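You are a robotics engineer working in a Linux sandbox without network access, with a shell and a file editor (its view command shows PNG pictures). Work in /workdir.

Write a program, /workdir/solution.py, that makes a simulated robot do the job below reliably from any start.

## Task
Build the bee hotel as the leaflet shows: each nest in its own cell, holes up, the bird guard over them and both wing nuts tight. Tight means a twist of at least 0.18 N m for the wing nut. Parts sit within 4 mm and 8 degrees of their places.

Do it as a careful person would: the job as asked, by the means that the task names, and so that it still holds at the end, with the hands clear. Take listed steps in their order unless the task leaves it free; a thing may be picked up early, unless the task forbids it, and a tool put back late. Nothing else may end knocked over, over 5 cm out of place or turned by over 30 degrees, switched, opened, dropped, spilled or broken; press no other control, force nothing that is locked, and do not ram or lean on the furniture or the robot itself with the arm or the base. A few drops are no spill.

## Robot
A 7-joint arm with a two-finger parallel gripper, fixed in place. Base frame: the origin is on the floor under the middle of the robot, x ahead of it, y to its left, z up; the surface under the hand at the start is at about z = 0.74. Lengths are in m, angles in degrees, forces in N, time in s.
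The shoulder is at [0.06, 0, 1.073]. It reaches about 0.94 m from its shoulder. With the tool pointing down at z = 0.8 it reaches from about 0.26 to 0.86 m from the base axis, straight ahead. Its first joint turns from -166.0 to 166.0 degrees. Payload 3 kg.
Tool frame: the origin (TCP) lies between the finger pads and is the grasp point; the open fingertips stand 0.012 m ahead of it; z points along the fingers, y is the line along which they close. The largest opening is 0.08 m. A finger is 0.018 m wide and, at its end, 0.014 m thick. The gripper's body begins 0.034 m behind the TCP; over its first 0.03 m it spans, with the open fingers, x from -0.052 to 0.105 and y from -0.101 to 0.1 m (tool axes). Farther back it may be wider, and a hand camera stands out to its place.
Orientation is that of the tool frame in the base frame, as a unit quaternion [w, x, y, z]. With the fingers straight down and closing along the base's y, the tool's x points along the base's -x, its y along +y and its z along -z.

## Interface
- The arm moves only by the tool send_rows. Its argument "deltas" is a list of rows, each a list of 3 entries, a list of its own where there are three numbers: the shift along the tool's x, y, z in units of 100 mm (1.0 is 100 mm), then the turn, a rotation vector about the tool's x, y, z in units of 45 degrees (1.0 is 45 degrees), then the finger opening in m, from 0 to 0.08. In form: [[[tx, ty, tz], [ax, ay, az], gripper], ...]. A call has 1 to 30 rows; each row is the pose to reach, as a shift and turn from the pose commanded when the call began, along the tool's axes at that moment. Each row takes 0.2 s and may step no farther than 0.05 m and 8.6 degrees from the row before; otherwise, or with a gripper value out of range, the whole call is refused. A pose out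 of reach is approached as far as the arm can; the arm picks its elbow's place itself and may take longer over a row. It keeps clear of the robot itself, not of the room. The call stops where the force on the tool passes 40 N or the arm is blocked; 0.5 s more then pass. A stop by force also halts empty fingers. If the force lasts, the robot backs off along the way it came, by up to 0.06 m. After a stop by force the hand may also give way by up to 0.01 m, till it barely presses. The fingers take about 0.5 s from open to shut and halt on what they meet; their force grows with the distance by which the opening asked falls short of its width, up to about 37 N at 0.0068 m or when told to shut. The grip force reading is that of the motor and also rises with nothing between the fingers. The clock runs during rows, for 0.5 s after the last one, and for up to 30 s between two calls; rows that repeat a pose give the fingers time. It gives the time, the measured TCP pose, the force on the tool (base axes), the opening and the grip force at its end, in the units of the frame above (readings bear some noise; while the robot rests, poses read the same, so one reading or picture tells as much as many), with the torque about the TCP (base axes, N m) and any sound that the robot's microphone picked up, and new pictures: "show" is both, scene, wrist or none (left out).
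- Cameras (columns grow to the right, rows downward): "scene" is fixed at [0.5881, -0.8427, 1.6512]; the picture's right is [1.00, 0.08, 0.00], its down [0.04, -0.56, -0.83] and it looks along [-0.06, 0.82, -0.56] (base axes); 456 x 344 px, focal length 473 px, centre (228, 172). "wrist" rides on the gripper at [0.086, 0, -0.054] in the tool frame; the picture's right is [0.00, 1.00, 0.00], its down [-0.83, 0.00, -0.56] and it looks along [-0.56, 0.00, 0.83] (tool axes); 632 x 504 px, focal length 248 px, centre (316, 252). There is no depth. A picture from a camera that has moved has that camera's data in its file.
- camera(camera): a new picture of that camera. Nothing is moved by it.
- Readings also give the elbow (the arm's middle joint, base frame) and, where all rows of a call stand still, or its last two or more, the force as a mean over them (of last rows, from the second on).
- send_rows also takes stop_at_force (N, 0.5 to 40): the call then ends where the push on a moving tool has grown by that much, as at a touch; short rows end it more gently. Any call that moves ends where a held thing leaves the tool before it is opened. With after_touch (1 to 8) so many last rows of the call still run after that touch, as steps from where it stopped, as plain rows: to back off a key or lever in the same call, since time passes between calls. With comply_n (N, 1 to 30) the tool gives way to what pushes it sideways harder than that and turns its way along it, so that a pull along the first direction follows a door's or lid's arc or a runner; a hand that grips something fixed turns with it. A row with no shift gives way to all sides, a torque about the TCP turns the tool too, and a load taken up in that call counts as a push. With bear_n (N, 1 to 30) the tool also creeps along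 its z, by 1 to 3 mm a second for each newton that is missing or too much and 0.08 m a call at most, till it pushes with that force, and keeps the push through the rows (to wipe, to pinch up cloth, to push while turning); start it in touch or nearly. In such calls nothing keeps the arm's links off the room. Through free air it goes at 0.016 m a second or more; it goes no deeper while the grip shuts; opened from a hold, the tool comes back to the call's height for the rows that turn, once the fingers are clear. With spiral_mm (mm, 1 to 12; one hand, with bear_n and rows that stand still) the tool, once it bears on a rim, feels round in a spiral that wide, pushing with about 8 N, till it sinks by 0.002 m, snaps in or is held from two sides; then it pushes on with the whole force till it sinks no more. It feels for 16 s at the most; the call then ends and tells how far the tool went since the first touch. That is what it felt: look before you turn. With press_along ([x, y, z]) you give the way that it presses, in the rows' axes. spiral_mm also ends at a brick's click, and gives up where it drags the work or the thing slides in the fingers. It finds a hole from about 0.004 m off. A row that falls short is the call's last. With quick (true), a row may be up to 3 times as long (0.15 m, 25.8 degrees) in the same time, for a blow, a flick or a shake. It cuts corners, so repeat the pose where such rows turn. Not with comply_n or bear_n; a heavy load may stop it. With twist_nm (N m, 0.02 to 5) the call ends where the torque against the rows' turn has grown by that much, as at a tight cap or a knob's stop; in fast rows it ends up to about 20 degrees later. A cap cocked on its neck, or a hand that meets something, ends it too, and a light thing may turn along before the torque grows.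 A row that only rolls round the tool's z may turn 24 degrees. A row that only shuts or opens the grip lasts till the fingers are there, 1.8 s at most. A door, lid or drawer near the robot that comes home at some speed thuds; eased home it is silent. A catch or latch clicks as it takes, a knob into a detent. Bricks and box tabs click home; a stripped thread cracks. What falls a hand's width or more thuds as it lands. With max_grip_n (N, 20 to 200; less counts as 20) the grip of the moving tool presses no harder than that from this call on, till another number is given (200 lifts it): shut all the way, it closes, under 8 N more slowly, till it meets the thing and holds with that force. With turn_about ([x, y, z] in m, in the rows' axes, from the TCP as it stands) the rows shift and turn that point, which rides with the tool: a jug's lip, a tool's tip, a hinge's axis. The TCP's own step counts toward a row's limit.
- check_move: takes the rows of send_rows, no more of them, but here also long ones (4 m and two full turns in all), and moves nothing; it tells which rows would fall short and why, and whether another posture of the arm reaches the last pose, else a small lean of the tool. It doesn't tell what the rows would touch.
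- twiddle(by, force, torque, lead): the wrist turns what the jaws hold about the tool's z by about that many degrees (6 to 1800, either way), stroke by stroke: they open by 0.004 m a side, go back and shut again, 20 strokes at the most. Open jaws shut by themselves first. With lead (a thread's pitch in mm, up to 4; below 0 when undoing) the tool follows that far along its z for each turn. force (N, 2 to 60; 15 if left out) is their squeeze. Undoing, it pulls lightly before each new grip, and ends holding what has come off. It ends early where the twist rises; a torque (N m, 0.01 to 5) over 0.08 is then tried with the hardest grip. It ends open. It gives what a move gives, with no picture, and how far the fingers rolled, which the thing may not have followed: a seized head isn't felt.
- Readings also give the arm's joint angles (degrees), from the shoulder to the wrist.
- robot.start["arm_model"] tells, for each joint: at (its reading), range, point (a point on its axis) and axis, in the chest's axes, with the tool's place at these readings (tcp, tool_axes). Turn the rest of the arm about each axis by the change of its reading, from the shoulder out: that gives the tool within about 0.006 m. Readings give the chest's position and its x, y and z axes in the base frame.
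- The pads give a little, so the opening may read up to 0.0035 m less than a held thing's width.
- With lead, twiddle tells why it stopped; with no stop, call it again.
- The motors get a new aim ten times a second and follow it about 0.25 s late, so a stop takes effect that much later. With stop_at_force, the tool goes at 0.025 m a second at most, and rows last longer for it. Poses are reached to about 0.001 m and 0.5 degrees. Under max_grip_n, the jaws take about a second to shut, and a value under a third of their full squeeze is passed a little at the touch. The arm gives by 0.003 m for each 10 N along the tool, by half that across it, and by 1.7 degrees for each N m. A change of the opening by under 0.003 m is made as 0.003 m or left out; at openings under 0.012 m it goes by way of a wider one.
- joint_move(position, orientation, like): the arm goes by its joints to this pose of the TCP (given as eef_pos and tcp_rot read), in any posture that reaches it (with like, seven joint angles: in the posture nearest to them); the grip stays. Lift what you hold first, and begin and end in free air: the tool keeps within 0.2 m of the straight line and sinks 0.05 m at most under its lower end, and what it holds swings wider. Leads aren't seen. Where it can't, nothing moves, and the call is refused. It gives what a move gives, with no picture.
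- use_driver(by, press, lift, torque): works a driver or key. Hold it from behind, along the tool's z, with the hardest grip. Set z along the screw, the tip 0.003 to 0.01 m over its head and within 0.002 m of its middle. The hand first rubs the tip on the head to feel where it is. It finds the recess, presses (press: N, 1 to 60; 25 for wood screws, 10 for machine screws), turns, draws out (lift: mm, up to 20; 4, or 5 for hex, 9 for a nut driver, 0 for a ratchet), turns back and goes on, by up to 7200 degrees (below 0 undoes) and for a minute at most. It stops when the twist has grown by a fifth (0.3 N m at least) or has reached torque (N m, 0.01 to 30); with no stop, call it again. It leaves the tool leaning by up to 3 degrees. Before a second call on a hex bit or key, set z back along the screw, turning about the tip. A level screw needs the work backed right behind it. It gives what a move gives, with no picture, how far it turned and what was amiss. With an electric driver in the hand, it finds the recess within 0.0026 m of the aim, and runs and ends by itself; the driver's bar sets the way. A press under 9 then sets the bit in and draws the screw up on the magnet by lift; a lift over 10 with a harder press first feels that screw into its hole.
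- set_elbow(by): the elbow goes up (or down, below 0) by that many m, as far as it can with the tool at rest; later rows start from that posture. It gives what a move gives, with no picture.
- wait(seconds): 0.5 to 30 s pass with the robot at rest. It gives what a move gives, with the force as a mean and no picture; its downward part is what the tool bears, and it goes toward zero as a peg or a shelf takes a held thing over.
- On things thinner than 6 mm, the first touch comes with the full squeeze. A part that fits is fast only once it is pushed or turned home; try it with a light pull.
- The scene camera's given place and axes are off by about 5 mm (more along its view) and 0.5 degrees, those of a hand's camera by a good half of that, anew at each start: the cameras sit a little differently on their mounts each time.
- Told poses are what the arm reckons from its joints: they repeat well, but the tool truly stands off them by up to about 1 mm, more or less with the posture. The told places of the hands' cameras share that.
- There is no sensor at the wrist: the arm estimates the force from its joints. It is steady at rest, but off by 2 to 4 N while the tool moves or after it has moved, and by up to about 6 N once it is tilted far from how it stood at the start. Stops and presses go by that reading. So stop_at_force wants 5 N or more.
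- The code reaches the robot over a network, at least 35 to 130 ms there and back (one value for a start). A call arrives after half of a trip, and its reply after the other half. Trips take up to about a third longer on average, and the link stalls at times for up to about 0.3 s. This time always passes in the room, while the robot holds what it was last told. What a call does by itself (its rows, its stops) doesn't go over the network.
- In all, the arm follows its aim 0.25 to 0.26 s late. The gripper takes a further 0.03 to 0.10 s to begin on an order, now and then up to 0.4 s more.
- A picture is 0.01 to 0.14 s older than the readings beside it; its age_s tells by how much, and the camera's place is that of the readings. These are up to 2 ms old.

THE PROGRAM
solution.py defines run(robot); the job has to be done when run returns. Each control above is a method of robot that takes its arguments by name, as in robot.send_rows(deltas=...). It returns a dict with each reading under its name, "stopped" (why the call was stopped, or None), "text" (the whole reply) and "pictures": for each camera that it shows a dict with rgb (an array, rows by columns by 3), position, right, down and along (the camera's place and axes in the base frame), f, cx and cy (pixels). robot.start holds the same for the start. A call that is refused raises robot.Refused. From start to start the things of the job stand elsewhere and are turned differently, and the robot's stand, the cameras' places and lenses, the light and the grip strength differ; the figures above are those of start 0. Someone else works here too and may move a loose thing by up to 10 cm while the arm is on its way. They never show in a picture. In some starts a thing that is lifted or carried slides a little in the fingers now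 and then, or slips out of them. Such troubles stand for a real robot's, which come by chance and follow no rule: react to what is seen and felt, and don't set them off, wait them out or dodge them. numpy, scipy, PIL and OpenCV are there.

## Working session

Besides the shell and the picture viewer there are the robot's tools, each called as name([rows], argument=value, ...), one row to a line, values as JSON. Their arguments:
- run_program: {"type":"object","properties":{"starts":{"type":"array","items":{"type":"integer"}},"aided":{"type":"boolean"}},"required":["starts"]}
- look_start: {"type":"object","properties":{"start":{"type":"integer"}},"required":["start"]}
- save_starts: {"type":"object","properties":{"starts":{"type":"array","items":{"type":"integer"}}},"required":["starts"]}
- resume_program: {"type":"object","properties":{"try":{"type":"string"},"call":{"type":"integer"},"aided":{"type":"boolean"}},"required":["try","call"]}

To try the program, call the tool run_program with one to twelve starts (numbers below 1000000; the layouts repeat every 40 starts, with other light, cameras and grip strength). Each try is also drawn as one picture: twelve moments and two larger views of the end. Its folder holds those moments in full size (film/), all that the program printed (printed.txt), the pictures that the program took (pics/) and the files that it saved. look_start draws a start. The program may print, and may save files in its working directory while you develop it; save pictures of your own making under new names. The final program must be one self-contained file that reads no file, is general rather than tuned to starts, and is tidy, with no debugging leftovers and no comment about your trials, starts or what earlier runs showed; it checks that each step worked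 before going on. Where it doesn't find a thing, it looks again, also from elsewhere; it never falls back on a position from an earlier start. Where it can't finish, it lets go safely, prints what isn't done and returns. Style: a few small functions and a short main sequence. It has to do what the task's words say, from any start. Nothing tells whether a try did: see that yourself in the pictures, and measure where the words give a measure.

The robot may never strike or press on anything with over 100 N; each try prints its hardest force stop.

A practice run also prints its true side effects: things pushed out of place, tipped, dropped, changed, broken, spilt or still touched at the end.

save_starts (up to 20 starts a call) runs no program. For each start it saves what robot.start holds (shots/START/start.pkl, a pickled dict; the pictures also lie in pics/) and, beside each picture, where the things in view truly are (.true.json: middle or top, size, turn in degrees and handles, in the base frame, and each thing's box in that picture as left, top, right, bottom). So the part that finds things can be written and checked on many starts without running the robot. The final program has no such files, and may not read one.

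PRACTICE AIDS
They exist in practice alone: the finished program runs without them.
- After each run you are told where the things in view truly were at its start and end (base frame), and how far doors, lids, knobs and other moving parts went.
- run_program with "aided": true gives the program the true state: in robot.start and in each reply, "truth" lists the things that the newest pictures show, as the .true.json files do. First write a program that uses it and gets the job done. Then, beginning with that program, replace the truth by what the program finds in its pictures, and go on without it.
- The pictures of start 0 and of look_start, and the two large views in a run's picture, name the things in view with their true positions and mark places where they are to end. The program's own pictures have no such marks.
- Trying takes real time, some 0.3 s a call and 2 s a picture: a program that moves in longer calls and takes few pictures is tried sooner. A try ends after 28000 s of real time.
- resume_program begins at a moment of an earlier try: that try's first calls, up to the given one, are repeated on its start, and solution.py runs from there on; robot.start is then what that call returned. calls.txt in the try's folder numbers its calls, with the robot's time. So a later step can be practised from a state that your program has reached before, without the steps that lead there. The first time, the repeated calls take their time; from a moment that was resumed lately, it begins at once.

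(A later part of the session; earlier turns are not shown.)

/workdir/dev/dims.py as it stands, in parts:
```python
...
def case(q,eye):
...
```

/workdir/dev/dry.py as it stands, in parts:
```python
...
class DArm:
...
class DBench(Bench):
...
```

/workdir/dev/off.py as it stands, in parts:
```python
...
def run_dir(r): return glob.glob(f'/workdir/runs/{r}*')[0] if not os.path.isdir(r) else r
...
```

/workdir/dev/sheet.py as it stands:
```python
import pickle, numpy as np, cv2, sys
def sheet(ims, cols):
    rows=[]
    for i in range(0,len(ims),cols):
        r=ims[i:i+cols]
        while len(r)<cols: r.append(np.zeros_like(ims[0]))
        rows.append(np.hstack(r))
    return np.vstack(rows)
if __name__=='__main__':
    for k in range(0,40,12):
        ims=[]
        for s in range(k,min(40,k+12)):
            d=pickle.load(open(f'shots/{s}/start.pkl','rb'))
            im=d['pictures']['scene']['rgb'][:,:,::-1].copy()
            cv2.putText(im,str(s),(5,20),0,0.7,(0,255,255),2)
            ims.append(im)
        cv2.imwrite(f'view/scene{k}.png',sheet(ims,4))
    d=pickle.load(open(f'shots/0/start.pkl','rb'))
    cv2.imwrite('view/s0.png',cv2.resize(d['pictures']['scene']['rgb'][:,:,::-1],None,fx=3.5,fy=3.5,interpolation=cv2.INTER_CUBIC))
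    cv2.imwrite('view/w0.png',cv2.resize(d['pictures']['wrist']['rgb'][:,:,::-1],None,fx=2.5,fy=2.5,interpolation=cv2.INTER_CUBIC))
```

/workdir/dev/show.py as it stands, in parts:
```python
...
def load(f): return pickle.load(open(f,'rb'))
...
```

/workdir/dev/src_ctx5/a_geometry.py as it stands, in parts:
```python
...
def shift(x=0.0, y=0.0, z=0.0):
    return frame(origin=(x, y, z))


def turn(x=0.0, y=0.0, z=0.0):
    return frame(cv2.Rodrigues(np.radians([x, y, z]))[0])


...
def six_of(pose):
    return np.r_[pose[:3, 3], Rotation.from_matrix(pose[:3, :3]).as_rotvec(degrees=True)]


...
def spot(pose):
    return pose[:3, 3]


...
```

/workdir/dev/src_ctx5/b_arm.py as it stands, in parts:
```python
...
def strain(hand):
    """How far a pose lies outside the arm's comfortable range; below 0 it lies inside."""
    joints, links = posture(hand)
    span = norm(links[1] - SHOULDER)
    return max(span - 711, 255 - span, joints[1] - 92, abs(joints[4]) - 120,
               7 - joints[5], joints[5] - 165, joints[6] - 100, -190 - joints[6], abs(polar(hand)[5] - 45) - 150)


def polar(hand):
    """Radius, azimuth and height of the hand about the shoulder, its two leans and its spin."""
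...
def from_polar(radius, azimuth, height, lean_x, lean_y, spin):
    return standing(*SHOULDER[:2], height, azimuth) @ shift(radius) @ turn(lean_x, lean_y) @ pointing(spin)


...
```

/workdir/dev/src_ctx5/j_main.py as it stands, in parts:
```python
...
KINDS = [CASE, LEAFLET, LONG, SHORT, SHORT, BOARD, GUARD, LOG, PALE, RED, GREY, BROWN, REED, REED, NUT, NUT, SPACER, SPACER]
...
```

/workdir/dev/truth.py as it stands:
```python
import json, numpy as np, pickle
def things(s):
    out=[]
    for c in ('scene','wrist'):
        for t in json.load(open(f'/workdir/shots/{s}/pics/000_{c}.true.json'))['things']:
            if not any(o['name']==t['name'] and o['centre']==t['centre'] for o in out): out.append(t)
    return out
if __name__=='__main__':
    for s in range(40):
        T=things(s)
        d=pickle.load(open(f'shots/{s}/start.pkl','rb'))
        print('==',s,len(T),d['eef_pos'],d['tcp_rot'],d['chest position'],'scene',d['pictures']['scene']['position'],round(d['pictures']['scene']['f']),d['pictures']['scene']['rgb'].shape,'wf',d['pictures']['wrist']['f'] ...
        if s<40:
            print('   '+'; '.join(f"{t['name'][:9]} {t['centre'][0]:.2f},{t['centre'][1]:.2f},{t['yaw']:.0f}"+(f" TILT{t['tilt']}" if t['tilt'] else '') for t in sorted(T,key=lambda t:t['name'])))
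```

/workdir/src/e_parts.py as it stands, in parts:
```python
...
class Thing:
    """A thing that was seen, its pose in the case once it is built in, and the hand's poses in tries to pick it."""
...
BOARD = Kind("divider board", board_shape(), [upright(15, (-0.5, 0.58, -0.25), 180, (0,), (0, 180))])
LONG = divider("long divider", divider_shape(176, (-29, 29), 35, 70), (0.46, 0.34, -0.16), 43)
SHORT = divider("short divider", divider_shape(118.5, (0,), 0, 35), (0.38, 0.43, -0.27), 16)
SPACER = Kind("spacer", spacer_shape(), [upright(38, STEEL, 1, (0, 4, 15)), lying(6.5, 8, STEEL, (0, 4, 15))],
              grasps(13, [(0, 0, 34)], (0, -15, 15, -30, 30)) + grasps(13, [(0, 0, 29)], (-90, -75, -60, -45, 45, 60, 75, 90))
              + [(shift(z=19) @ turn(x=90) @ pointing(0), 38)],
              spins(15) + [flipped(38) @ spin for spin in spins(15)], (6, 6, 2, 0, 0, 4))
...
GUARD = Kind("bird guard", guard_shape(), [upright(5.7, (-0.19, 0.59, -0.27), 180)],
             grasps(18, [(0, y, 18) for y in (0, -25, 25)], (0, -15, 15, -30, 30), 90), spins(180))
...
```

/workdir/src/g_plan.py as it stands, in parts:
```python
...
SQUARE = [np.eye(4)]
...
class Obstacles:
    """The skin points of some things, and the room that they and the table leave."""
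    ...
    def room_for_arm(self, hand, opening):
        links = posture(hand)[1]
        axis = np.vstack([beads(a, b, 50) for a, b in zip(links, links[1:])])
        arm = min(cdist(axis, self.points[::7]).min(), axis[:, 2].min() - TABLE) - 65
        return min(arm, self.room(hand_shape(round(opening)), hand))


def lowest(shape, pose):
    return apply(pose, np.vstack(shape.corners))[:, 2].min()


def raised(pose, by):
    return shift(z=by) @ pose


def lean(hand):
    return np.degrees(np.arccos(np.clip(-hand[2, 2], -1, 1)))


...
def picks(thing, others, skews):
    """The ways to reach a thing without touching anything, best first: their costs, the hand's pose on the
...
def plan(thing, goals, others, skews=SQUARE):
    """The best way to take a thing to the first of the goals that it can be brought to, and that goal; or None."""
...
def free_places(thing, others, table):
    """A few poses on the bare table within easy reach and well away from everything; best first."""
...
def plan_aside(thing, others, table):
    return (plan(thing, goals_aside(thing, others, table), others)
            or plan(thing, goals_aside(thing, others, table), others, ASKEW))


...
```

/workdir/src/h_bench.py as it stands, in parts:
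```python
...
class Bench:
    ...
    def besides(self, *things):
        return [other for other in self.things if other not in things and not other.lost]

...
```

run_program(starts=[38,9,11,12,16,1,3,5], aided=true)

```text
start 38: the program ran to its end; ended at 846 s after 483 calls; force stops 0; side effects: none; picture: runs/032_start38/film.png
truly, at the start (base frame, m): bee hotel case middle [0.455, 0.548, 0.814], turned -62.0 degrees; long divider middle [0.579, 0.27, 0.79], turned -45.0 degrees; short divider middle [0.515, 0.247, 0.79], turned -45.0 degrees; spacer middle [0.742, 0.356, 0.762], turned -70.0 degrees; short divider middle [0.474, 0.206, 0.79], turned -45.0 degrees; spacer middle [0.615, 0.393, 0.759], turned 94.0 degrees; pale nest block middle [0.392, 0.32, 0.785], turned -44.0 degrees; reed bundle middle [0.142, 0.724, 0.785], turned 172.0 degrees; red nest block middle [0.338, 0.778, 0.785], turned -86.0 degrees; grey nest block middle [0.294, 0.434, 0.785], turned -43.0 degrees; brown nest block middle [0.267, 0.724, 0.785], turned -14.0 degrees; reed bundle middle [0.204, 0.587, 0.785], turned 24.0 degrees; nest log middle [-0.009, 0.807, 0.785], turned -108.0 degrees; bird guard middle [0.704, 0.335, 0.748], turned -39.0 degrees; wing nut middle [0.625, 0.136, 0.772], turned -45.0 degrees; wing nut middle [0.584, 0.095, 0.772], turned -45.0 degrees
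truly, at the end (base frame, m): bee hotel case middle [0.454, 0.547, 0.814], turned -62.0 degrees; long divider middle [0.423, 0.531, 0.788], turned -62.0 degrees; short divider middle [0.409, 0.556, 0.788], turned -152.0 degrees; spacer middle [0.477, 0.559, 0.842], turned -44.0 degrees; short divider middle [0.436, 0.505, 0.788], turned -152.0 degrees; spacer middle [0.369, 0.502, 0.842], turned 143.0 degrees; pale nest block middle [0.421, 0.595, 0.798], turned 28.0 degrees; reed bundle middle [0.45, 0.544, 0.798], turned -145.0 degrees; red nest block middle [0.476, 0.493, 0.798], turned -61.0 degrees; grey nest block middle [0.371, 0.568, 0.798], turned 28.0 degrees; brown nest block middle [0.398, 0.517, 0.798], turned -151.0 degrees; reed bundle middle [0.425, 0.467, 0.798], turned 8.0 degrees; nest log middle [0.506, 0.576, 0.798], turned -89.0 degrees; bird guard middle [0.423, 0.53, 0.869], turned -62.0 degrees; wing nut middle [0.477, 0.56, 0.888], turned -86.0 degrees; wing nut middle [0.369, 0.502, 0.888], turned -87.0 degrees
The bee hotel is built and both wing nuts are tight.

start 9: the program ran to its end; ended at 683 s after 155 calls; force stops 0; side effects: none; picture: runs/032_start9/film.png
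truly, at the start (base frame, m): bee hotel case middle [0.432, 0.471, 0.814], turned 40.0 degrees; long divider middle [0.535, 0.238, 0.79], turned -45.0 degrees; short divider middle [0.472, 0.214, 0.79], turned -45.0 degrees; spacer middle [0.479, 0.173, 0.774], turned 147.0 degrees; short divider middle [0.431, 0.173, 0.79], turned -45.0 degrees; pale nest block middle [0.326, 0.31, 0.785], turned -80.0 degrees; reed bundle middle [0.222, 0.383, 0.785], turned -153.0 degrees; red nest block middle [0.222, 0.604, 0.785], turned -130.0 degrees; grey nest block middle [0.031, 0.73, 0.785], turned 26.0 degrees; brown nest block middle [0.143, 0.449, 0.785], turned 1.0 degrees; reed bundle middle [0.056, 0.618, 0.785], turned 59.0 degrees; nest log middle [0.342, 0.619, 0.785], turned -69.0 degrees; bird guard middle [0.698, 0.293, 0.748], turned -125.0 degrees; wing nut middle [0.582, 0.104, 0.772], turned -45.0 degrees
truly, at the end (base frame, m): bee hotel case middle [0.432, 0.471, 0.814], turned 40.0 degrees; long divider middle [0.534, 0.236, 0.77], turned -34.0 degrees; short divider middle [0.472, 0.215, 0.79], turned -45.0 degrees; spacer middle [0.481, 0.176, 0.774], turned 147.0 degrees; short divider middle [0.436, 0.179, 0.79], turned -45.0 degrees; spacer middle [0.612, 0.066, 0.759], turned -148.0 degrees; pale nest block middle [0.326, 0.31, 0.785], turned -80.0 degrees; reed bundle middle [0.222, 0.383, 0.785], turned -153.0 degrees; red nest block middle [0.222, 0.604, 0.785], turned -130.0 degrees; grey nest block middle [0.031, 0.73, 0.785], turned 26.0 degrees; brown nest block middle [0.143, 0.449, 0.785], turned 1.0 degrees; reed bundle middle [0.056, 0.618, 0.785], turned 59.0 degrees; nest log middle [0.342, 0.619, 0.785], turned -69.0 degrees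; bird guard middle [0.698, 0.293, 0.748], turned -125.0 degrees; wing nut middle [0.584, 0.107, 0.772], turned -45.0 degrees; wing nut middle [0.543, 0.066, 0.772], turned -45.0 degrees
Not finished: the hand can't get at the long divider. Not built in: long divider, short divider, short divider, bird guard, nest log, pale nest block, red nest block, grey nest block, brown nest block, reed bundle, reed bundle, wing nut, wing nut, spacer, spacer.

start 11: the program ran to its end; ended at 806 s after 450 calls; force stops 0; side effects: none; picture: runs/032_start11/film.png
truly, at the start (base frame, m): bee hotel case middle [0.51, 0.028, 0.814], turned 19.0 degrees; long divider middle [0.484, -0.256, 0.79], turned -92.0 degrees; short divider middle [0.423, -0.225, 0.79], turned -92.0 degrees; spacer middle [0.594, -0.182, 0.762], turned 69.0 degrees; short divider middle [0.365, -0.223, 0.79], turned -92.0 degrees; spacer middle [0.667, -0.15, 0.762], turned 140.0 degrees; pale nest block middle [0.64, 0.21, 0.785], turned -4.0 degrees; reed bundle middle [0.733, 0.37, 0.785], turned -174.0 degrees; red nest block middle [0.54, 0.419, 0.785], turned 111.0 degrees; grey nest block middle [0.504, 0.283, 0.785], turned 143.0 degrees; brown nest block middle [0.617, 0.294, 0.785], turned -180.0 degrees; reed bundle middle [0.394, 0.261, 0.785], turned -17.0 degrees; nest log middle [0.355, 0.44, 0.785], turned -104.0 degrees; bird guard middle [0.621, -0.226, 0.748], turned -92.0 degrees; wing nut middle [0.416, -0.381, 0.772], turned -92.0 degrees; wing nut middle [0.358, -0.378, 0.772], turned -92.0 degrees
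truly, at the end (base frame, m): bee hotel case middle [0.51, 0.028, 0.814], turned 19.0 degrees; long divider middle [0.522, -0.006, 0.788], turned -161.0 degrees; short divider middle [0.549, 0.003, 0.788], turned -71.0 degrees; spacer middle [0.502, 0.052, 0.842], turned 86.0 degrees; short divider middle [0.494, -0.015, 0.788], turned -71.0 degrees; spacer middle [0.541, -0.064, 0.842], turned 143.0 degrees; pale nest block middle [0.457, 0.003, 0.798], turned -70.0 degrees; reed bundle middle [0.511, 0.022, 0.798], turned 71.0 degrees; red nest block middle [0.566, 0.04, 0.798], turned 19.0 degrees; grey nest block middle [0.476, -0.052, 0.798], turned 109.0 degrees; brown nest block middle [0.531, -0.033, 0.798], turned -161.0 degrees; reed bundle middle [0.585, -0.016, 0.798], turned -57.0 degrees; nest log middle [0.492, 0.082, 0.798], turned -120.0 degrees; bird guard middle [0.522, -0.006, 0.869], turned 19.0 degrees; wing nut middle [0.541, -0.064, 0.888], turned 149.0 degrees; wing nut middle [0.502, 0.052, 0.888], turned -4.0 degrees
The bee hotel is built and both wing nuts are tight.

start 12: the program ran to its end; ended at 394 s after 212 calls; force stops 0; side effects: none; picture: runs/032_start12/film.png
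truly, at the start (base frame, m): bee hotel case middle [0.307, 0.317, 0.814], turned 46.0 degrees; long divider middle [0.555, 0.142, 0.79], turned -51.0 degrees; short divider middle [0.489, 0.125, 0.79], turned -51.0 degrees; spacer middle [0.524, 0.368, 0.75], turned -31.0 degrees; short divider middle [0.444, 0.089, 0.79], turned -51.0 degrees; spacer middle [0.469, 0.21, 0.759], turned -48.0 degrees; pale nest block middle [0.231, 0.631, 0.785], turned -11.0 degrees; reed bundle middle [0.014, 0.673, 0.785], turned 163.0 degrees; red nest block middle [0.128, 0.498, 0.785], turned 98.0 degrees; grey nest block middle [0.372, 0.616, 0.785], turned -118.0 degrees; brown nest block middle [0.204, 0.455, 0.785], turned 56.0 degrees; reed bundle middle [0.381, 0.46, 0.785], turned -136.0 degrees; nest log middle [0.273, 0.526, 0.785], turned 19.0 degrees; bird guard middle [0.601, 0.336, 0.748], turned -42.0 degrees; wing nut middle [0.587, 0.003, 0.772], turned -51.0 degrees; wing nut middle [0.541, -0.033, 0.772], turned -51.0 degrees
truly, at the end (base frame, m): bee hotel case middle [0.307, 0.317, 0.814], turned 46.0 degrees; long divider middle [0.333, 0.292, 0.788], turned -134.0 degrees; short divider middle [0.353, 0.313, 0.788], turned -44.0 degrees; spacer middle [0.524, 0.368, 0.75], turned -31.0 degrees; short divider middle [0.313, 0.271, 0.788], turned -44.0 degrees; spacer middle [0.376, 0.25, 0.842], turned -81.0 degrees; pale nest block middle [0.231, 0.631, 0.785], turned -11.0 degrees; reed bundle middle [0.014, 0.673, 0.785], turned 163.0 degrees; red nest block middle [0.128, 0.498, 0.785], turned 98.0 degrees; grey nest block middle [0.372, 0.616, 0.785], turned -118.0 degrees; brown nest block middle [0.204, 0.455, 0.785], turned 56.0 degrees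; reed bundle middle [0.381, 0.46, 0.785], turned -136.0 degrees; nest log middle [0.273, 0.526, 0.785], turned 19.0 degrees; bird guard middle [0.601, 0.336, 0.748], turned -42.0 degrees; wing nut middle [0.586, 0.003, 0.772], turned -51.0 degrees; wing nut middle [0.541, -0.034, 0.772], turned -51.0 degrees
Not finished: the hand can't get at the spacer. Not built in: bird guard, nest log, pale nest block, red nest block, grey nest block, brown nest block, reed bundle, reed bundle, wing nut, wing nut, spacer.

start 16: the program ran to its end; ended at 773 s after 440 calls; force stops 0; side effects: none; picture: runs/032_start16/film.png
truly, at the start (base frame, m): bee hotel case middle [0.49, 0.479, 0.814], turned -33.0 degrees; long divider middle [0.603, 0.238, 0.79], turned -40.0 degrees; short divider middle [0.541, 0.209, 0.79], turned -40.0 degrees; spacer middle [0.382, 0.243, 0.759], turned 157.0 degrees; short divider middle [0.504, 0.165, 0.79], turned -40.0 degrees; spacer middle [0.465, 0.118, 0.746], turned -41.0 degrees; pale nest block middle [0.389, 0.711, 0.785], turned 4.0 degrees; reed bundle middle [0.061, 0.618, 0.785], turned 27.0 degrees; red nest block middle [0.258, 0.408, 0.785], turned 135.0 degrees; grey nest block middle [0.314, 0.64, 0.785], turned -55.0 degrees; brown nest block middle [0.233, 0.782, 0.785], turned 15.0 degrees; reed bundle middle [0.362, 0.305, 0.785], turned 168.0 degrees; nest log middle [0.09, 0.714, 0.785], turned 60.0 degrees; bird guard middle [0.805, 0.322, 0.748], turned -80.0 degrees; wing nut middle [0.661, 0.109, 0.772], turned -40.0 degrees; wing nut middle [0.624, 0.064, 0.772], turned -40.0 degrees
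truly, at the end (base frame, m): bee hotel case middle [0.49, 0.478, 0.814], turned -33.0 degrees; long divider middle [0.471, 0.449, 0.788], turned -33.0 degrees; short divider middle [0.447, 0.465, 0.788], turned -123.0 degrees; spacer middle [0.438, 0.397, 0.842], turned -84.0 degrees; short divider middle [0.496, 0.433, 0.788], turned -123.0 degrees; pale nest block middle [0.438, 0.504, 0.798], turned 58.0 degrees; reed bundle middle [0.505, 0.392, 0.798], turned -20.0 degrees; red nest block middle [0.536, 0.441, 0.798], turned 147.0 degrees; grey nest block middle [0.407, 0.456, 0.798], turned -123.0 degrees; brown nest block middle [0.454, 0.424, 0.798], turned -123.0 degrees; reed bundle middle [0.489, 0.473, 0.798], turned -74.0 degrees; nest log middle [0.521, 0.527, 0.798], turned 13.0 degrees; bird guard middle [0.471, 0.448, 0.869], turned -33.0 degrees; wing nut middle [0.504, 0.5, 0.888], turned -69.0 degrees; wing nut middle [0.438, 0.397, 0.888], turned -62.0 degrees; leaflet middle [0.646, 0.737, 0.873], turned -42.0 degrees
The bee hotel is built and both wing nuts are tight.

start 1: the program ran to its end; ended at 859 s after 486 calls; force stops 0; side effects: none; picture: runs/032_start1/film.png
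truly, at the start (base frame, m): bee hotel case middle [0.39, 0.511, 0.814], turned 50.0 degrees; long divider middle [0.516, 0.315, 0.79], turned -43.0 degrees; short divider middle [0.453, 0.289, 0.79], turned -43.0 degrees; spacer middle [0.303, 0.394, 0.759], turned -159.0 degrees; short divider middle [0.414, 0.246, 0.79], turned -43.0 degrees; spacer middle [0.427, 0.272, 0.774], turned -92.0 degrees; pale nest block middle [0.13, 0.566, 0.785], turned -43.0 degrees; reed bundle middle [0.148, 0.775, 0.785], turned -78.0 degrees; red nest block middle [0.058, 0.838, 0.785], turned 170.0 degrees; grey nest block middle [0.209, 0.628, 0.785], turned 119.0 degrees; brown nest block middle [0.316, 0.848, 0.785], turned 1.0 degrees; reed bundle middle [0.096, 0.691, 0.785], turned 44.0 degrees; nest log middle [0.265, 0.352, 0.785], turned -70.0 degrees; bird guard middle [0.717, 0.414, 0.748], turned -116.0 degrees; wing nut middle [0.567, 0.183, 0.772], turned -43.0 degrees; wing nut middle [0.528, 0.14, 0.772], turned -43.0 degrees
truly, at the end (base frame, m): bee hotel case middle [0.391, 0.51, 0.814], turned 50.0 degrees; long divider middle [0.417, 0.487, 0.788], turned -130.0 degrees; short divider middle [0.398, 0.465, 0.788], turned -40.0 degrees; spacer middle [0.371, 0.526, 0.842], turned 83.0 degrees; short divider middle [0.437, 0.51, 0.788], turned -40.0 degrees; spacer middle [0.465, 0.447, 0.842], turned -70.0 degrees; pale nest block middle [0.357, 0.461, 0.798], turned -131.0 degrees; reed bundle middle [0.477, 0.512, 0.798], turned -117.0 degrees; red nest block middle [0.433, 0.55, 0.798], turned 140.0 degrees; grey nest block middle [0.404, 0.424, 0.798], turned 140.0 degrees; brown nest block middle [0.44, 0.468, 0.798], turned 50.0 degrees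; reed bundle middle [0.394, 0.505, 0.798], turned -101.0 degrees; nest log middle [0.347, 0.547, 0.798], turned -73.0 degrees; bird guard middle [0.418, 0.486, 0.869], turned -130.0 degrees; wing nut middle [0.464, 0.448, 0.888], turned -174.0 degrees; wing nut middle [0.371, 0.526, 0.888], turned -154.0 degrees
The bee hotel is built and both wing nuts are tight.

start 3: the program ran to its end; ended at 766 s after 427 calls; force stops 0; side effects: none; picture: runs/032_start3/film.png
truly, at the start (base frame, m): bee hotel case middle [0.499, 0.494, 0.814], turned -63.0 degrees; long divider middle [0.617, 0.252, 0.79], turned -46.0 degrees; short divider middle [0.553, 0.229, 0.79], turned -46.0 degrees; spacer middle [0.681, 0.45, 0.759], turned -39.0 degrees; short divider middle [0.511, 0.188, 0.79], turned -46.0 degrees; spacer middle [0.4, 0.359, 0.759], turned -144.0 degrees; pale nest block middle [0.243, 0.861, 0.785], turned -135.0 degrees; reed bundle middle [0.217, 0.466, 0.785], turned 71.0 degrees; red nest block middle [0.328, 0.405, 0.785], turned -52.0 degrees; grey nest block middle [0.308, 0.667, 0.785], turned -162.0 degrees; brown nest block middle [0.054, 0.784, 0.785], turned -45.0 degrees; reed bundle middle [0.106, 0.651, 0.785], turned 116.0 degrees; nest log middle [0.18, 0.712, 0.785], turned 87.0 degrees; bird guard middle [0.739, 0.332, 0.748], turned -27.0 degrees; wing nut middle [0.662, 0.117, 0.772], turned -46.0 degrees; wing nut middle [0.62, 0.077, 0.772], turned -46.0 degrees
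truly, at the end (base frame, m): bee hotel case middle [0.499, 0.494, 0.814], turned -63.0 degrees; long divider middle [0.467, 0.478, 0.788], turned -63.0 degrees; short divider middle [0.481, 0.452, 0.788], turned -153.0 degrees; spacer middle [0.413, 0.451, 0.842], turned -72.0 degrees; short divider middle [0.455, 0.504, 0.788], turned -153.0 degrees; pale nest block middle [0.467, 0.543, 0.798], turned 117.0 degrees; reed bundle middle [0.468, 0.414, 0.798], turned 35.0 degrees; red nest block middle [0.52, 0.439, 0.798], turned 27.0 degrees; grey nest block middle [0.416, 0.516, 0.798], turned -154.0 degrees; brown nest block middle [0.442, 0.465, 0.798], turned -154.0 degrees; reed bundle middle [0.495, 0.49, 0.798], turned 158.0 degrees; nest log middle [0.549, 0.521, 0.798], turned 24.0 degrees; bird guard middle [0.468, 0.478, 0.869], turned -63.0 degrees; wing nut middle [0.522, 0.505, 0.888], turned -101.0 degrees; wing nut middle [0.413, 0.45, 0.888], turned -92.0 degrees; leaflet middle [0.656, 0.736, 0.873], turned -43.0 degrees
The bee hotel is built and both wing nuts are tight.

start 5: the program ran to its end; ended at 774 s after 448 calls; force stops 0; side effects: none; picture: runs/032_start5/film.png
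truly, at the start (base frame, m): bee hotel case middle [0.455, 0.539, 0.814], turned -46.0 degrees; long divider middle [0.571, 0.267, 0.79], turned -48.0 degrees; short divider middle [0.506, 0.246, 0.79], turned -48.0 degrees; spacer middle [0.705, 0.433, 0.759], turned 120.0 degrees; short divider middle [0.463, 0.208, 0.79], turned -48.0 degrees; spacer middle [0.59, 0.454, 0.759], turned 72.0 degrees; pale nest block middle [0.37, 0.704, 0.785], turned -140.0 degrees; reed bundle middle [0.078, 0.773, 0.785], turned -53.0 degrees; red nest block middle [0.341, 0.353, 0.785], turned 85.0 degrees; grey nest block middle [0.013, 0.694, 0.785], turned -28.0 degrees; brown nest block middle [0.231, 0.716, 0.785], turned 52.0 degrees; reed bundle middle [0.189, 0.633, 0.785], turned -17.0 degrees; nest log middle [0.254, 0.518, 0.785], turned -57.0 degrees; bird guard middle [0.67, 0.35, 0.748], turned -48.0 degrees; wing nut middle [0.611, 0.13, 0.772], turned -48.0 degrees; wing nut middle [0.567, 0.092, 0.772], turned -48.0 degrees
truly, at the end (base frame, m): bee hotel case middle [0.454, 0.539, 0.814], turned -46.0 degrees; long divider middle [0.429, 0.515, 0.788], turned -46.0 degrees; short divider middle [0.409, 0.535, 0.788], turned -136.0 degrees; short divider middle [0.449, 0.494, 0.788], turned -136.0 degrees; spacer middle [0.385, 0.472, 0.842], turned 161.0 degrees; pale nest block middle [0.41, 0.576, 0.798], turned -136.0 degrees; reed bundle middle [0.449, 0.451, 0.798], turned -100.0 degrees; red nest block middle [0.49, 0.492, 0.798], turned 134.0 degrees; grey nest block middle [0.37, 0.536, 0.798], turned -46.0 degrees; brown nest block middle [0.409, 0.495, 0.798], turned -46.0 degrees; reed bundle middle [0.45, 0.534, 0.798], turned 72.0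 degrees; nest log middle [0.497, 0.578, 0.798], turned -103.0 degrees; bird guard middle [0.429, 0.514, 0.869], turned -46.0 degrees; wing nut middle [0.473, 0.557, 0.888], turned -83.0 degrees; wing nut middle [0.385, 0.472, 0.888], turned -87.0 degrees; leaflet middle [0.638, 0.706, 0.873], turned -52.0 degrees
The bee hotel is built and both wing nuts are tight.
```

```bash
cd /workdir; cat dev/l.sh; source dev/l.sh; head -c 9000 runs/032_start9/log.txt | cut -c1-220 | sed -n 1,90p
```

```text
l () 
{ 
    grep -v '^  File\|^    [a-z~^ ]\|pose off\|feel True\|grip' runs/$1/log.txt | awk -F'[][]' -v a=$2 -v b=$3 '$2>=a && $2<=b' | sed 's/np.float64//g; s/array//g; s/  */ /g; s/-0\. /0 /g; s/0\. /0 /g' | cut -c1-${4:-170};
    echo
}
[3]    pose off [ 0.76  0.03  0.47  0.06  0.23 -0.03]
[15]    pose off [ 0.64  0.37 -0.93  0.14  0.06 -0.17]
[17]   find case (array([432., 471., 814.]), np.float64(1.0)) [(0.56, 0.63, 0.94), (0.04, 0.34, 0.33), (0.04, 0.3, 0.36)]
[17]    fit case  0.93 [ 1.09  0.7   0.    0.   -0.   -0.03] [3, 5, 7, 9, 11, 13, 15, 17]
[17]   find leaflet (array([537., 728., 872.]), np.float64(1.0)) [(0.43, 0.61, 0.84), (0.41, 0.57, 0.84), (0.39, 0.56, 0.83)]
[19]    pose off [-0.28  0.05  1.72 -0.08 -0.24  0.2 ]
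[25]    fit case  0.93 [-0.47 -0.86 -0.   -0.   -0.    0.08] [19, 21, 23, 25]
[25]   find long divider (array([536., 238., 790.]), np.float64(1.0)) [(0.27, 0.71, 0.61), (0.19, 0.64, 0.55), (0.15, 0.48, 0.57)]
[25]   find short divider (array([473., 213., 790.]), np.float64(1.0)) [(0.36, 0.7, 0.72), (0.34, 0.73, 0.68), (0.25, 0.59, 0.65)]
[25]   find short divider (array([432., 172., 788.]), np.float64(1.0)) [(0.34, 0.73, 0.68), (0.21, 0.57, 0.6), (0.15, 0.53, 0.53)]
[25]   find divider board (array([514., 172., 754.]), np.float64(1.0)) [(0.25, 0.5, 0.71), (0.21, 0.5, 0.65), (0.1, 0.36, 0.53)]
[25]   find bird guard (array([699., 293., 748.]), np.float64(1.0)) [(0.44, 0.56, 0.88), (0.07, 0.26, 0.51), (0.06, 0.27, 0.47)]
[25]   find nest log (array([342., 619., 785.]), np.float64(1.0)) [(0.45, 0.66, 0.83), (0.02, 0.19, 0.35), (0.02, 0.19, 0.32)]
[25]   find pale nest block (array([328., 309., 785.]), np.float64(1.0)) [(0.42, 0.59, 0.85), (0.02, 0.17, 0.35), (0.02, 0.17, 0.32)]
[25]   find red nest block (array([223., 604., 785.]), np.float64(1.0)) [(0.43, 0.62, 0.83), (0.01, 0.14, 0.3), (0.01, 0.13, 0.32)]
[25]   find grey nest block (array([ 31., 730., 785.]), np.float64(1.0)) [(0.5, 0.78, 0.8), (0.03, 0.27, 0.32), (0.01, 0.19, 0.27)]
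[25]   find brown nest block (array([144., 449., 785.]), np.float64(1.0)) [(0.45, 0.64, 0.84), (0.01, 0.15, 0.29)]
[25]   find reed bundle (array([ 56., 618., 785.]), np.float64(1.0)) [(0.18, 0.49, 0.62), (0.16, 0.39, 0.64), (0.03, 0.22, 0.39)]
[25]   find reed bundle (array([222., 381., 785.]), np.float64(1.0)) [(0.16, 0.39, 0.64), (0.03, 0.22, 0.39), (0.03, 0.21, 0.37)]
[25]   find wing nut (array([583., 103., 772.]), np.float64(1.0)) [(0.42, 0.55, 0.87), (0.41, 0.55, 0.87), (0.31, 0.48, 0.81)]
[25]   find wing nut (array([542.,  62., 772.]), np.float64(1.0)) [(0.31, 0.48, 0.81), (0.31, 0.48, 0.81), (0.21, 0.48, 0.66)]
[25]   find spacer (array([480., 172., 774.]), np.float64(1.0)) [(0.32, 0.59, 0.73), (0.31, 0.61, 0.71), (0.27, 0.57, 0.69)]
[25]   find spacer (array([614.,  66., 760.]), np.float64(1.0)) [(0.31, 0.61, 0.71), (0.27, 0.57, 0.69), (0.12, 0.32, 0.61)]
[25] === surveyed, mount [-0.12  0.32 -0.09  0.18 -0.05 -0.08] bias [1.13 0.48 1.76] (38.4s)
[25]  plan long divider [520.26  31.02 818.    -0.     0.   103.79] g [43. -0. 63.] w 6 goal [594.89  48.28 752.5 ] up 1.0 
[28]    fit long divider  0.71 [ 0.49 -0.44  0.   -0.    0.    0.46] [28]
[28]    fit long divider  0.82 [ 0.83 -4.64  0.17 -7.17  0.15  0.5 ] [28]
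[30]    fit long divider  0.69 [ 0.31 -0.48 -0.    0.    0.   -0.07] [30]
[30]    fit long divider  0.82 [ 0.69  0.24 -1.25  1.44 -0.42 -0.09] [30]
[30]    fit long divider  0.79 [-0.79  0.05  0.   -0.   -0.   -0.03] [30, 28]
[30]    fit long divider  0.80 [-0.62  0.1   1.24 -0.12  0.73 -0.05] [30, 28]
[32]   feel True left [-0.  0.  0.] 
[33]   grip 0 gap 5.9 f 21.0 
[35]   CALL send_rows {} | eef_pos: [0.5059, 0.2694, 0.973] ; ft_force: [0.7, -2.2, -0.5] ; opening: 0.0 ; j: [5.3, 0.8, 25.5, 135.0, 2.5, 38.9, -106.1] ; stopped in row 4: the held thing left the tool;  is now the measu
[35]  TROUBLE in line_up : a part slipped out of the fingers
[35]  TROUBLE in build_in : a part slipped out of the fingers
[36]   grip 0 gap 0.0 f 16.6 
[37]   grip 8.0 gap 8.1 f 0.1 
[41]    TRUE off long divider [  -4.14   -5.19 -174.76] at [0.534, 0.236, 0.77] tilt 90
[41]    TRUE off short divider [4.23 7.01 2.41] at [0.436, 0.179, 0.79] tilt 6
[43]    pose off [ 0.95  0.03 -0.3  -0.04  0.06 -0.01]
[43]    TRUE off long divider [  -4.14   -5.19 -174.76] at [0.534, 0.236, 0.77] tilt 90
[43]    TRUE off short divider [4.23 7.01 2.41] at [0.436, 0.179, 0.79] tilt 6
[45]    TRUE off long divider [  -4.14   -5.19 -174.76] at [0.534, 0.236, 0.77] tilt 90
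[45]    TRUE off short divider [4.23 7.01 2.41] at [0.436, 0.179, 0.79] tilt 6
[45]    fit case  0.89 [-0.62  0.22 -0.    0.   -0.    0.08] [41, 43, 45]
[45]    fit long divider  0.21 [-0.79  3.91 -0.    0.   -0.    0.34] [41, 43, 45]
[45]    fit long divider  0.19 [-4.61  3.53 -1.69 -2.41  0.31  0.32] [41, 43, 45]
[45]    fit short divider  0.63 [ 1.13  3.97 -0.   -0.   -0.   -0.01] [41, 43, 45]
[45]    fit short divider  0.85 [ 0.98 -1.34 -0.77 -9.2   0.02  0.1 ] [41, 43, 45]
[45]    fit short divider  0.53 [ 1.09 -6.36  0.    0.    0.   -0.1 ] [41, 43, 45]
[45]    fit short divider  0.94 [ 1.16 -8.11  1.55  7.61 -0.3  -0.34] [41, 43, 45]
[45]    fit divider board  0.54 [-1.14  4.32 -0.    0.    0.    0.21] [41, 43, 45]
[45]    fit bird guard  0.89 [ 0.54  0.7  -0.    0.    0.    0.03] [41, 43, 45]
[45]    fit pale nest block  0.89 [-0.9  -0.31 -0.    0.    0.    0.39] [41, 43, 45]
[45]    fit wing nut  0.89 [ 0.98 -4.29 -1.71  0.    0.   -0.4 ] [41, 43, 45]
[45]    fit wing nut  0.88 [ 1.06 -3.96 -1.61  0.    0.   -0.39] [41, 43, 45]
[45]    fit spacer  0.78 [ 2.33  4.    0.48  0.   -0.   -0.  ] [41, 43, 45]
[45]   find long divider (array([534., 236., 769.]), np.float64(0.0)) [(0.34, 0.5, 0.82), (0.34, 0.5, 0.82), (0.34, 0.5, 0.82)]
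[45]   find divider board (array([516., 176., 754.]), np.float64(1.0)) [(0.17, 0.34, 0.71), (0.11, 0.34, 0.58), (0.06, 0.27, 0.47)]
[45]   reviewed [505.9 269.4 973. ] lost [] (18.0s)
[45] === recovered (18.0s)
[45]  plan long divider NONE (5.9s)
[45]  plan long divider NONE (7.0s)
[45] === set_aside long divider False fallen True (12.8s)
[45]  plan long divider NONE (5.7s)
[45]  plan long divider NONE (6.7s)
[45]  plan long divider NONE (5.8s)
[45]  plan long divider NONE (6.8s)
[45]  plan long divider NONE (5.7s)
[45]  plan long divider NONE (6.3s)
[45]  plan long divider NONE (5.3s)
[45]  plan long divider NONE (6.5s)
[45]  TROUBLE in build_in : the hand can't get at the long divider
[46]   grip 87.9 gap 79.9 f 0.1 
[54]    fit long divider  0.83 [-0.03 -0.2   0.    0.    0.   -0.01] [50, 52, 54]
[54]    fit short divider  0.92 [-0.06  0.21  0.    0.   -0.   -0.06] [50, 52, 54]
[54]    fit short divider  0.93 [ 0.    0.16  0.   -0.   -0.    0.02] [50, 52, 54]
[54]    fit divider board  0.74 [-0.33 -0.13 -0.    0.    0.   -0.06] [50, 52, 54]
[54]    fit bird guard  0.91 [-0.14 -0.   -0.    0.   -0.    0.07] [50, 52, 54]
[54]    fit pale nest block  0.85 [ 0.13 -0.07 -0.    0.    0.   -0.21] [50, 52, 54]
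[54]    fit wing nut  0.90 [0.1  0.09 0.38 0.   0.   0.14] [50, 52, 54]
[54]    fit wing nut  0.86 [ 0.06  0.14  0.06  0.   -0.   -0.27] [50, 52, 54]
[54]    fit spacer  0.85 [-0.26 -0.18  0.21  0.    0.    0.  ] [50, 52, 54]
[54]    fit spacer  0.80 [ 0.31  0.86 -0.84 -0.   -0.   -0.  ] [50, 52, 54]
[54]   reviewed [ 533.74  254.82 1007.13] lost [] 
[54] === recovered 
[54]  plan long divider NONE (5.4s)
[54]  plan long divider NONE (6.1s)
[54] === set_aside long divider False fallen True (11.5s)
```

```bash
cd /workdir; grep -n "spacer\|TROUBLE\|===" runs/032_start12/log.txt | cut -c1-220 | head -70
```

```text
26:[24]   find spacer (array([470., 209., 759.]), np.float64(1.0)) [(0.34, 0.61, 0.74), (0.21, 0.41, 0.72), (0.03, 0.19, 0.41)]
27:[24]   find spacer (array([522., 369., 748.]), np.float64(0.0)) [(0.23, 0.5, 0.68), (0.22, 0.53, 0.65), (0.15, 0.45, 0.57)]
28:[24] === surveyed, mount [-0.51  2.16 -3.14  0.4   0.03  0.15] bias [ 1.38 -0.02  1.57] (31.8s)
50:[43] === build_in long divider True t=94.3 
70:[60] === build_in short divider True t=120.0 
87:[77] === build_in short divider True t=144.2 
88:[77]  plan spacer [460.28  27.07 773.68  -0.    -0.    92.93] g [-0. -0. 34.] w 13 goal [403.57  38.29 822.5 ] up 1.0 
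89:[79]    fit spacer  0.72 [-0.65  0.77  0.01 -0.    0.    0.  ] [79]
91:[82]    fit spacer  0.91 [-0.49  0.71 -0.82  0.   -0.    0.  ] [82]
92:[82]    fit spacer  0.76 [ 0.24 -0.37  0.38  0.    0.   -0.  ] [82, 79]
96:[88]    TRUE held spacer err(tool) [1.37 0.59 2.51] tilt 0 believed 0.0
97:[88]    fit spacer hand 0.46 [ 0.72  0.11  1.07 -0.25  0.03  0.  ] [88]
98:[88]    fit spacer hand 0.94 [ 0.29  0.16  3.25 -0.21  0.54  0.01] [88]
101:[90]    TRUE held spacer err(tool) [ 0.96  0.57 -0.88] tilt 1 believed 0.0
102:[90]    fit spacer hand 0.87 [-0.   -0.   -0.03  0.05 -0.09 -0.  ] [90]
107:[95]    fit spacer  0.92 [-0.18  0.9  -0.47  0.21 -0.08 -0.  ] [95]
108:[95] === build_in spacer True t=169.9 
109:[95]  plan spacer NONE 
110:[95]  plan spacer NONE 
111:[95]  plan spacer NONE 
112:[95] === set_aside spacer False fallen True 
113:[95]  plan spacer NONE 
114:[95]  plan spacer NONE 
115:[95]  plan spacer NONE 
116:[95]  plan spacer NONE 
117:[95]  plan spacer NONE 
118:[95]  plan spacer NONE 
119:[95]  plan spacer NONE 
120:[95]  plan spacer NONE 
121:[95]  TROUBLE in build_in : the hand can't get at the spacer
125:[103]    fit spacer  0.58 [ 0.08 -1.16 -1.23 -0.   -0.    1.94] [99, 101, 103]
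127:[103] === recovered 
128:[103]  plan spacer NONE 
129:[103]  plan spacer NONE 
130:[103]  plan spacer NONE 
131:[103] === set_aside spacer False fallen True 
132:[103]  plan spacer NONE 
133:[103]  plan spacer NONE 
134:[103]  plan spacer NONE 
135:[103]  plan spacer NONE 
136:[103]  plan spacer NONE 
137:[103]  plan spacer NONE 
138:[103]  plan spacer NONE 
139:[103]  plan spacer NONE 
140:[103]  TROUBLE in build_in : the hand can't get at the spacer
147:[111]    fit spacer  0.59 [-0.39 -0.36  0.21 -0.    0.   -2.2 ] [107, 109, 111]
149:[111] === recovered 
150:[111]  plan spacer NONE 
151:[111]  plan spacer NONE 
152:[111]  plan spacer NONE 
153:[111] === set_aside spacer False fallen True 
154:[111]  plan spacer NONE 
155:[111]  plan spacer NONE 
156:[111]  plan spacer NONE 
157:[111]  plan spacer NONE 
158:[111]  plan spacer NONE 
159:[111]  plan spacer NONE 
160:[111]  plan spacer NONE 
161:[111]  plan spacer NONE 
162:[111]  TROUBLE in build_in : the hand can't get at the spacer
167:[120]    fit spacer  0.63 [ 0.76 -0.35 -1.39 -0.   -0.    1.34] [116, 118, 120]
169:[120] === recovered 
170:[120]  plan spacer NONE 
171:[120]  plan spacer NONE 
172:[120]  plan spacer NONE 
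173:[120] === set_aside spacer False fallen True 
174:[120]  plan spacer NONE 
175:[120]  plan spacer NONE 
176:[120]  plan spacer NONE 
177:[120]  plan spacer NONE 
```

```bash
cd /workdir; cat dev/pics.py; python dev/pics.py 032_start9:50 032_start9:52 032_start12:101 032_start12:103
```

```text
"""dev/pics.py RUN:call... : wrist pictures side by side."""
import sys; sys.path.insert(0,'/workdir/dev')
from off import *
ims=[]
for a in sys.argv[1:]:
    r,n=a.split(':'); R=Replay(r); n=min(R.cams,key=lambda c:abs(c-int(n)))
    im=cv2.imread(R.files[R.cams.index(n)])[:340,100:530].copy(); cv2.putText(im,f'{r[-2:]}:{n}',(5,25),0,0.8,(0,255,255),2); ims.append(im)
while len(ims)%3: ims.append(ims[0]*0)
cv2.imwrite('/workdir/view/a.png',np.vstack([np.hstack(ims[i:i+3]) for i in range(0,len(ims),3)]))
```

View /workdir/view/a.png

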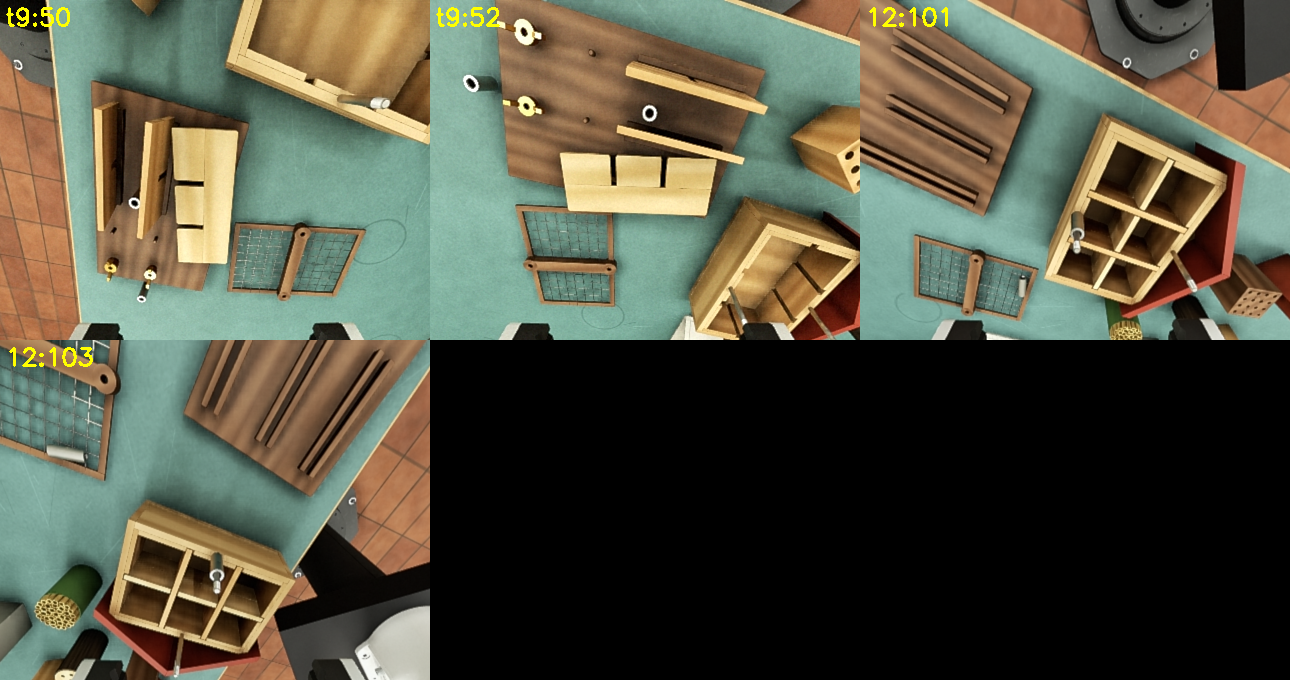

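```bash
cd /workdir; sed -n 30,70p dev/off.py; cat > dev/t2.py <<'E'
import sys; sys.path.insert(0,'/workdir/dev')
from dry import *
def state(run):
    S=pickle.load(open(run_dir(run)+'/state.pkl','rb')); names={k.name:k for k in KINDS}
    b=DBench(0); b.things=[Thing(names[n],p,s,l) for n,p,s,l in S['things']]; b.case=b.things[0]; b.table=S['table']
    b.arm=DArm(from_polar(550,polar(b.case.pose)[1],1050,0,0,45)); return b
if __name__=='__main__':
  for run,kind in (('032_start9',LONG),('032_start12',SPACER)):
    b=state(run); t=[t for t in b.things if t.kind is kind and t.fallen][0]
    print(run,t.middle,six_of(t.pose),lowest(t.shape,t.pose))
    for others in (b.besides(t),[o for o in b.besides(t) if o.kind not in (SHORT,SPACER)],[o for o in b.besides(t) if o.kind not in (SHORT,SPACER,BOARD,GUARD)]):
        o=picks(t,others,SQUARE); print(len(o),[(round(lean(t.pose@r)),w) for c,r,g,w in o][:12], bool(plan_aside(t,others,b.table)))
E
python dev/t2.py
```

```text
    im=cv2.resize(v.rgb[y0:y1,x0:x1,::-1],None,fx=fx,fy=fx,interpolation=cv2.INTER_CUBIC)
    for p in (allp+0.5-[x0,y0])*fx-0.5: cv2.circle(im,(int(round(p[0])),int(round(p[1]))),1 if fx>1.5 else 0,(255,0,255),-1)
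    return im
np.set_printoptions(precision=2,suppress=True,linewidth=160)
K=dict(case=CASE,long=LONG,short=SHORT,spacer=SPACER,pale=PALE,red=RED,grey=GREY,brown=BROWN,log=LOG,reed=REED,guard=GUARD,nut=NUT,board=BOARD,leaflet=LEAFLET)
def kind_named(n): return next(v for v in globals().values() if isinstance(v,Kind) and v.name==n)
class Replay:
    def __init__(s,r):
        s.d=run_dir(r); s.F=pickle.load(open(s.d+'/fits.pkl','rb')); s.files=sorted(glob.glob(s.d+'/pics/*_wrist.png')); s.arm=FakeArm()
        s.cams=[int(l.split()[0]) for l in open(s.d+'/calls.txt') if l.split()[-1]=='camera']
        s.files=[f for f in s.files if not f.endswith('/000_wrist.png')]
    def view(s,n,hand,gap):
        p=picture(s.files[s.cams.index(n)]); s.arm.pose=hand; s.arm.gap=gap; v=View(p,s.arm); v.rgb=p['rgb']; v.n=n; v.age=p.get('age_s'); return v
    def get(s,n,name=None,k=0):
        f=[f for f in s.F if f['views'][0][0]==n and (name is None or f['name'].startswith(name))][k]; s.arm.mount=f['mount']
        f['V']=[s.view(*v) for v in f['views']]; f['shape']=kind_named(f['name']).shape; f['O']=[Thing(kind_named(a),b) for a,b in f['others']]; return f
    def show(s,n,name=None,fx=1.5,box=None,which='after',k=0):
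        f=s.get(n,name,k); im=overlay(f['V'][0],[(f['shape'],f[which])],fx,box,f['O']); cv2.putText(im,f"{n} {f['share']:.2f}",(5,20),0,0.6,(0,255,255),2); return im
def load_state(r):
    st=pickle.load(open(run_dir(r)+'/state.pkl','rb')); return [Thing(kind_named(t[0]),*t[1:]) for t in st['things']],st
032_start9 [533.49 235.81 768.96] [553.06 264.83 768.5   86.38 -26.41 -26.77] 765.4917658131067
8 [(1, 70), (1, 70), (37, 70), (45, 70), (52, 70), (37, 70), (45, 70), (52, 70)] False
14 [(1, 70), (1, 70), (37, 70), (37, 70), (37, 70), (37, 70), (45, 70), (45, 70), (45, 70), (45, 70), (52, 70), (52, 70)] True
27 [(1, 70), (1, 70), (1, 70), (1, 70), (1, 70), (1, 70), (1, 70), (1, 70), (37, 70), (37, 70), (37, 70), (37, 70)] True
032_start12 [523.38 372.17 743.8 ] [511.89 357.04 743.8   35.65 105.88 105.88] 737.2985132181258
0 [] False
0 [] False
2 [(0, 13), (0, 13)] True
```

```bash
cd /workdir; cat > dev/t3.py <<'E'
from t2 import *
b=state('032_start9'); t=[t for t in b.things if t.kind is LONG][0]; others=b.besides(t)
o=picks(t,others,SQUARE)
for c,r,g,w in o: print(round(c),spot(r),polar(t.pose@r),g[:3,2].round(2),g[:3,0].round(2))
places=free_places(t,others,b.table); print([polar(p)[:2] for p in places])
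ob=Obstacles(others)
for place in places:
  for yaw in (0,180,30,210,-30,150):
    goal=place@turn(z=yaw)@LONG.perches[0]@shift(z=-35)
    print(polar(place)[:2],yaw,bool(plan(Thing(LONG,goal),places,others)),[ (round(lean(goal@g)),round(strain(goal@g)),round(ob.room_for_arm(raised(goal@g,3),77))) for c,r,g,w in o if lean(goal@g)<63])
E
cd dev; python t3.py
```

```text
7 [76.   10.77 35.04] [570.34  19.82 779.72  -0.45   0.62 126.18] [-0. -1. -0.] [ 1. -0.  0.]
8 [76.   10.77 35.04] [570.34  19.82 779.72  -0.45   0.62 -53.82] [ 0. -1. -0.] [-1. -0. -0.]
54 [76.   13.76 35.08] [570.34  19.82 782.72  29.48  22.37 -54.08] [-0.6 -0.8 -0. ] [-0.8  0.6 -0. ]
68 [76.   13.61 35.07] [570.34  19.82 782.57  35.97  27.05 -54.14] [-0.71 -0.71 -0.  ] [-0.71  0.71  0.  ]
75 [76.   13.55 35.07] [570.34  19.82 782.51  41.66  31.13 -54.2 ] [-0.79 -0.62 -0.  ] [-0.62  0.79  0.  ]
79 [25.33 13.76 35.08] [541.98  24.15 782.72  31.09  20.08 -58.41] [-0.6 -0.8 -0. ] [-0.8  0.6 -0. ]
87 [25.33 13.61 35.07] [541.98  24.15 782.57  37.91  24.26 -58.47] [-0.71 -0.71 -0.  ] [-0.71  0.71  0.  ]
96 [25.33 13.55 35.07] [541.98  24.15 782.51  43.89  27.9  -58.52] [-0.79 -0.62 -0.  ] [-0.62  0.79  0.  ]
[array([670.,  -4.]), array([670.,   4.]), array([580.,  -4.]), array([520.,  68.])]
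[670.  -4.] 0 False []
[670.  -4.] 180 False []
[670.  -4.] 30 False []
[670.  -4.] 210 False []
[670.  -4.] -30 False []
[670.  -4.] 150 False []
[670.   4.] 0 False []
[670.   4.] 180 False []
[670.   4.] 30 False []
[670.   4.] 210 False []
[670.   4.] -30 False []
[670.   4.] 150 False []
[580.  -4.] 0 False []
[580.  -4.] 180 False []
[580.  -4.] 30 False []
[580.  -4.] 210 False []
[580.  -4.] -30 False []
[580.  -4.] 150 False []
[520.  68.] 0 False []
[520.  68.] 180 False []
[520.  68.] 30 False []
[520.  68.] 210 False []
[520.  68.] -30 False []
[520.  68.] 150 False []
```

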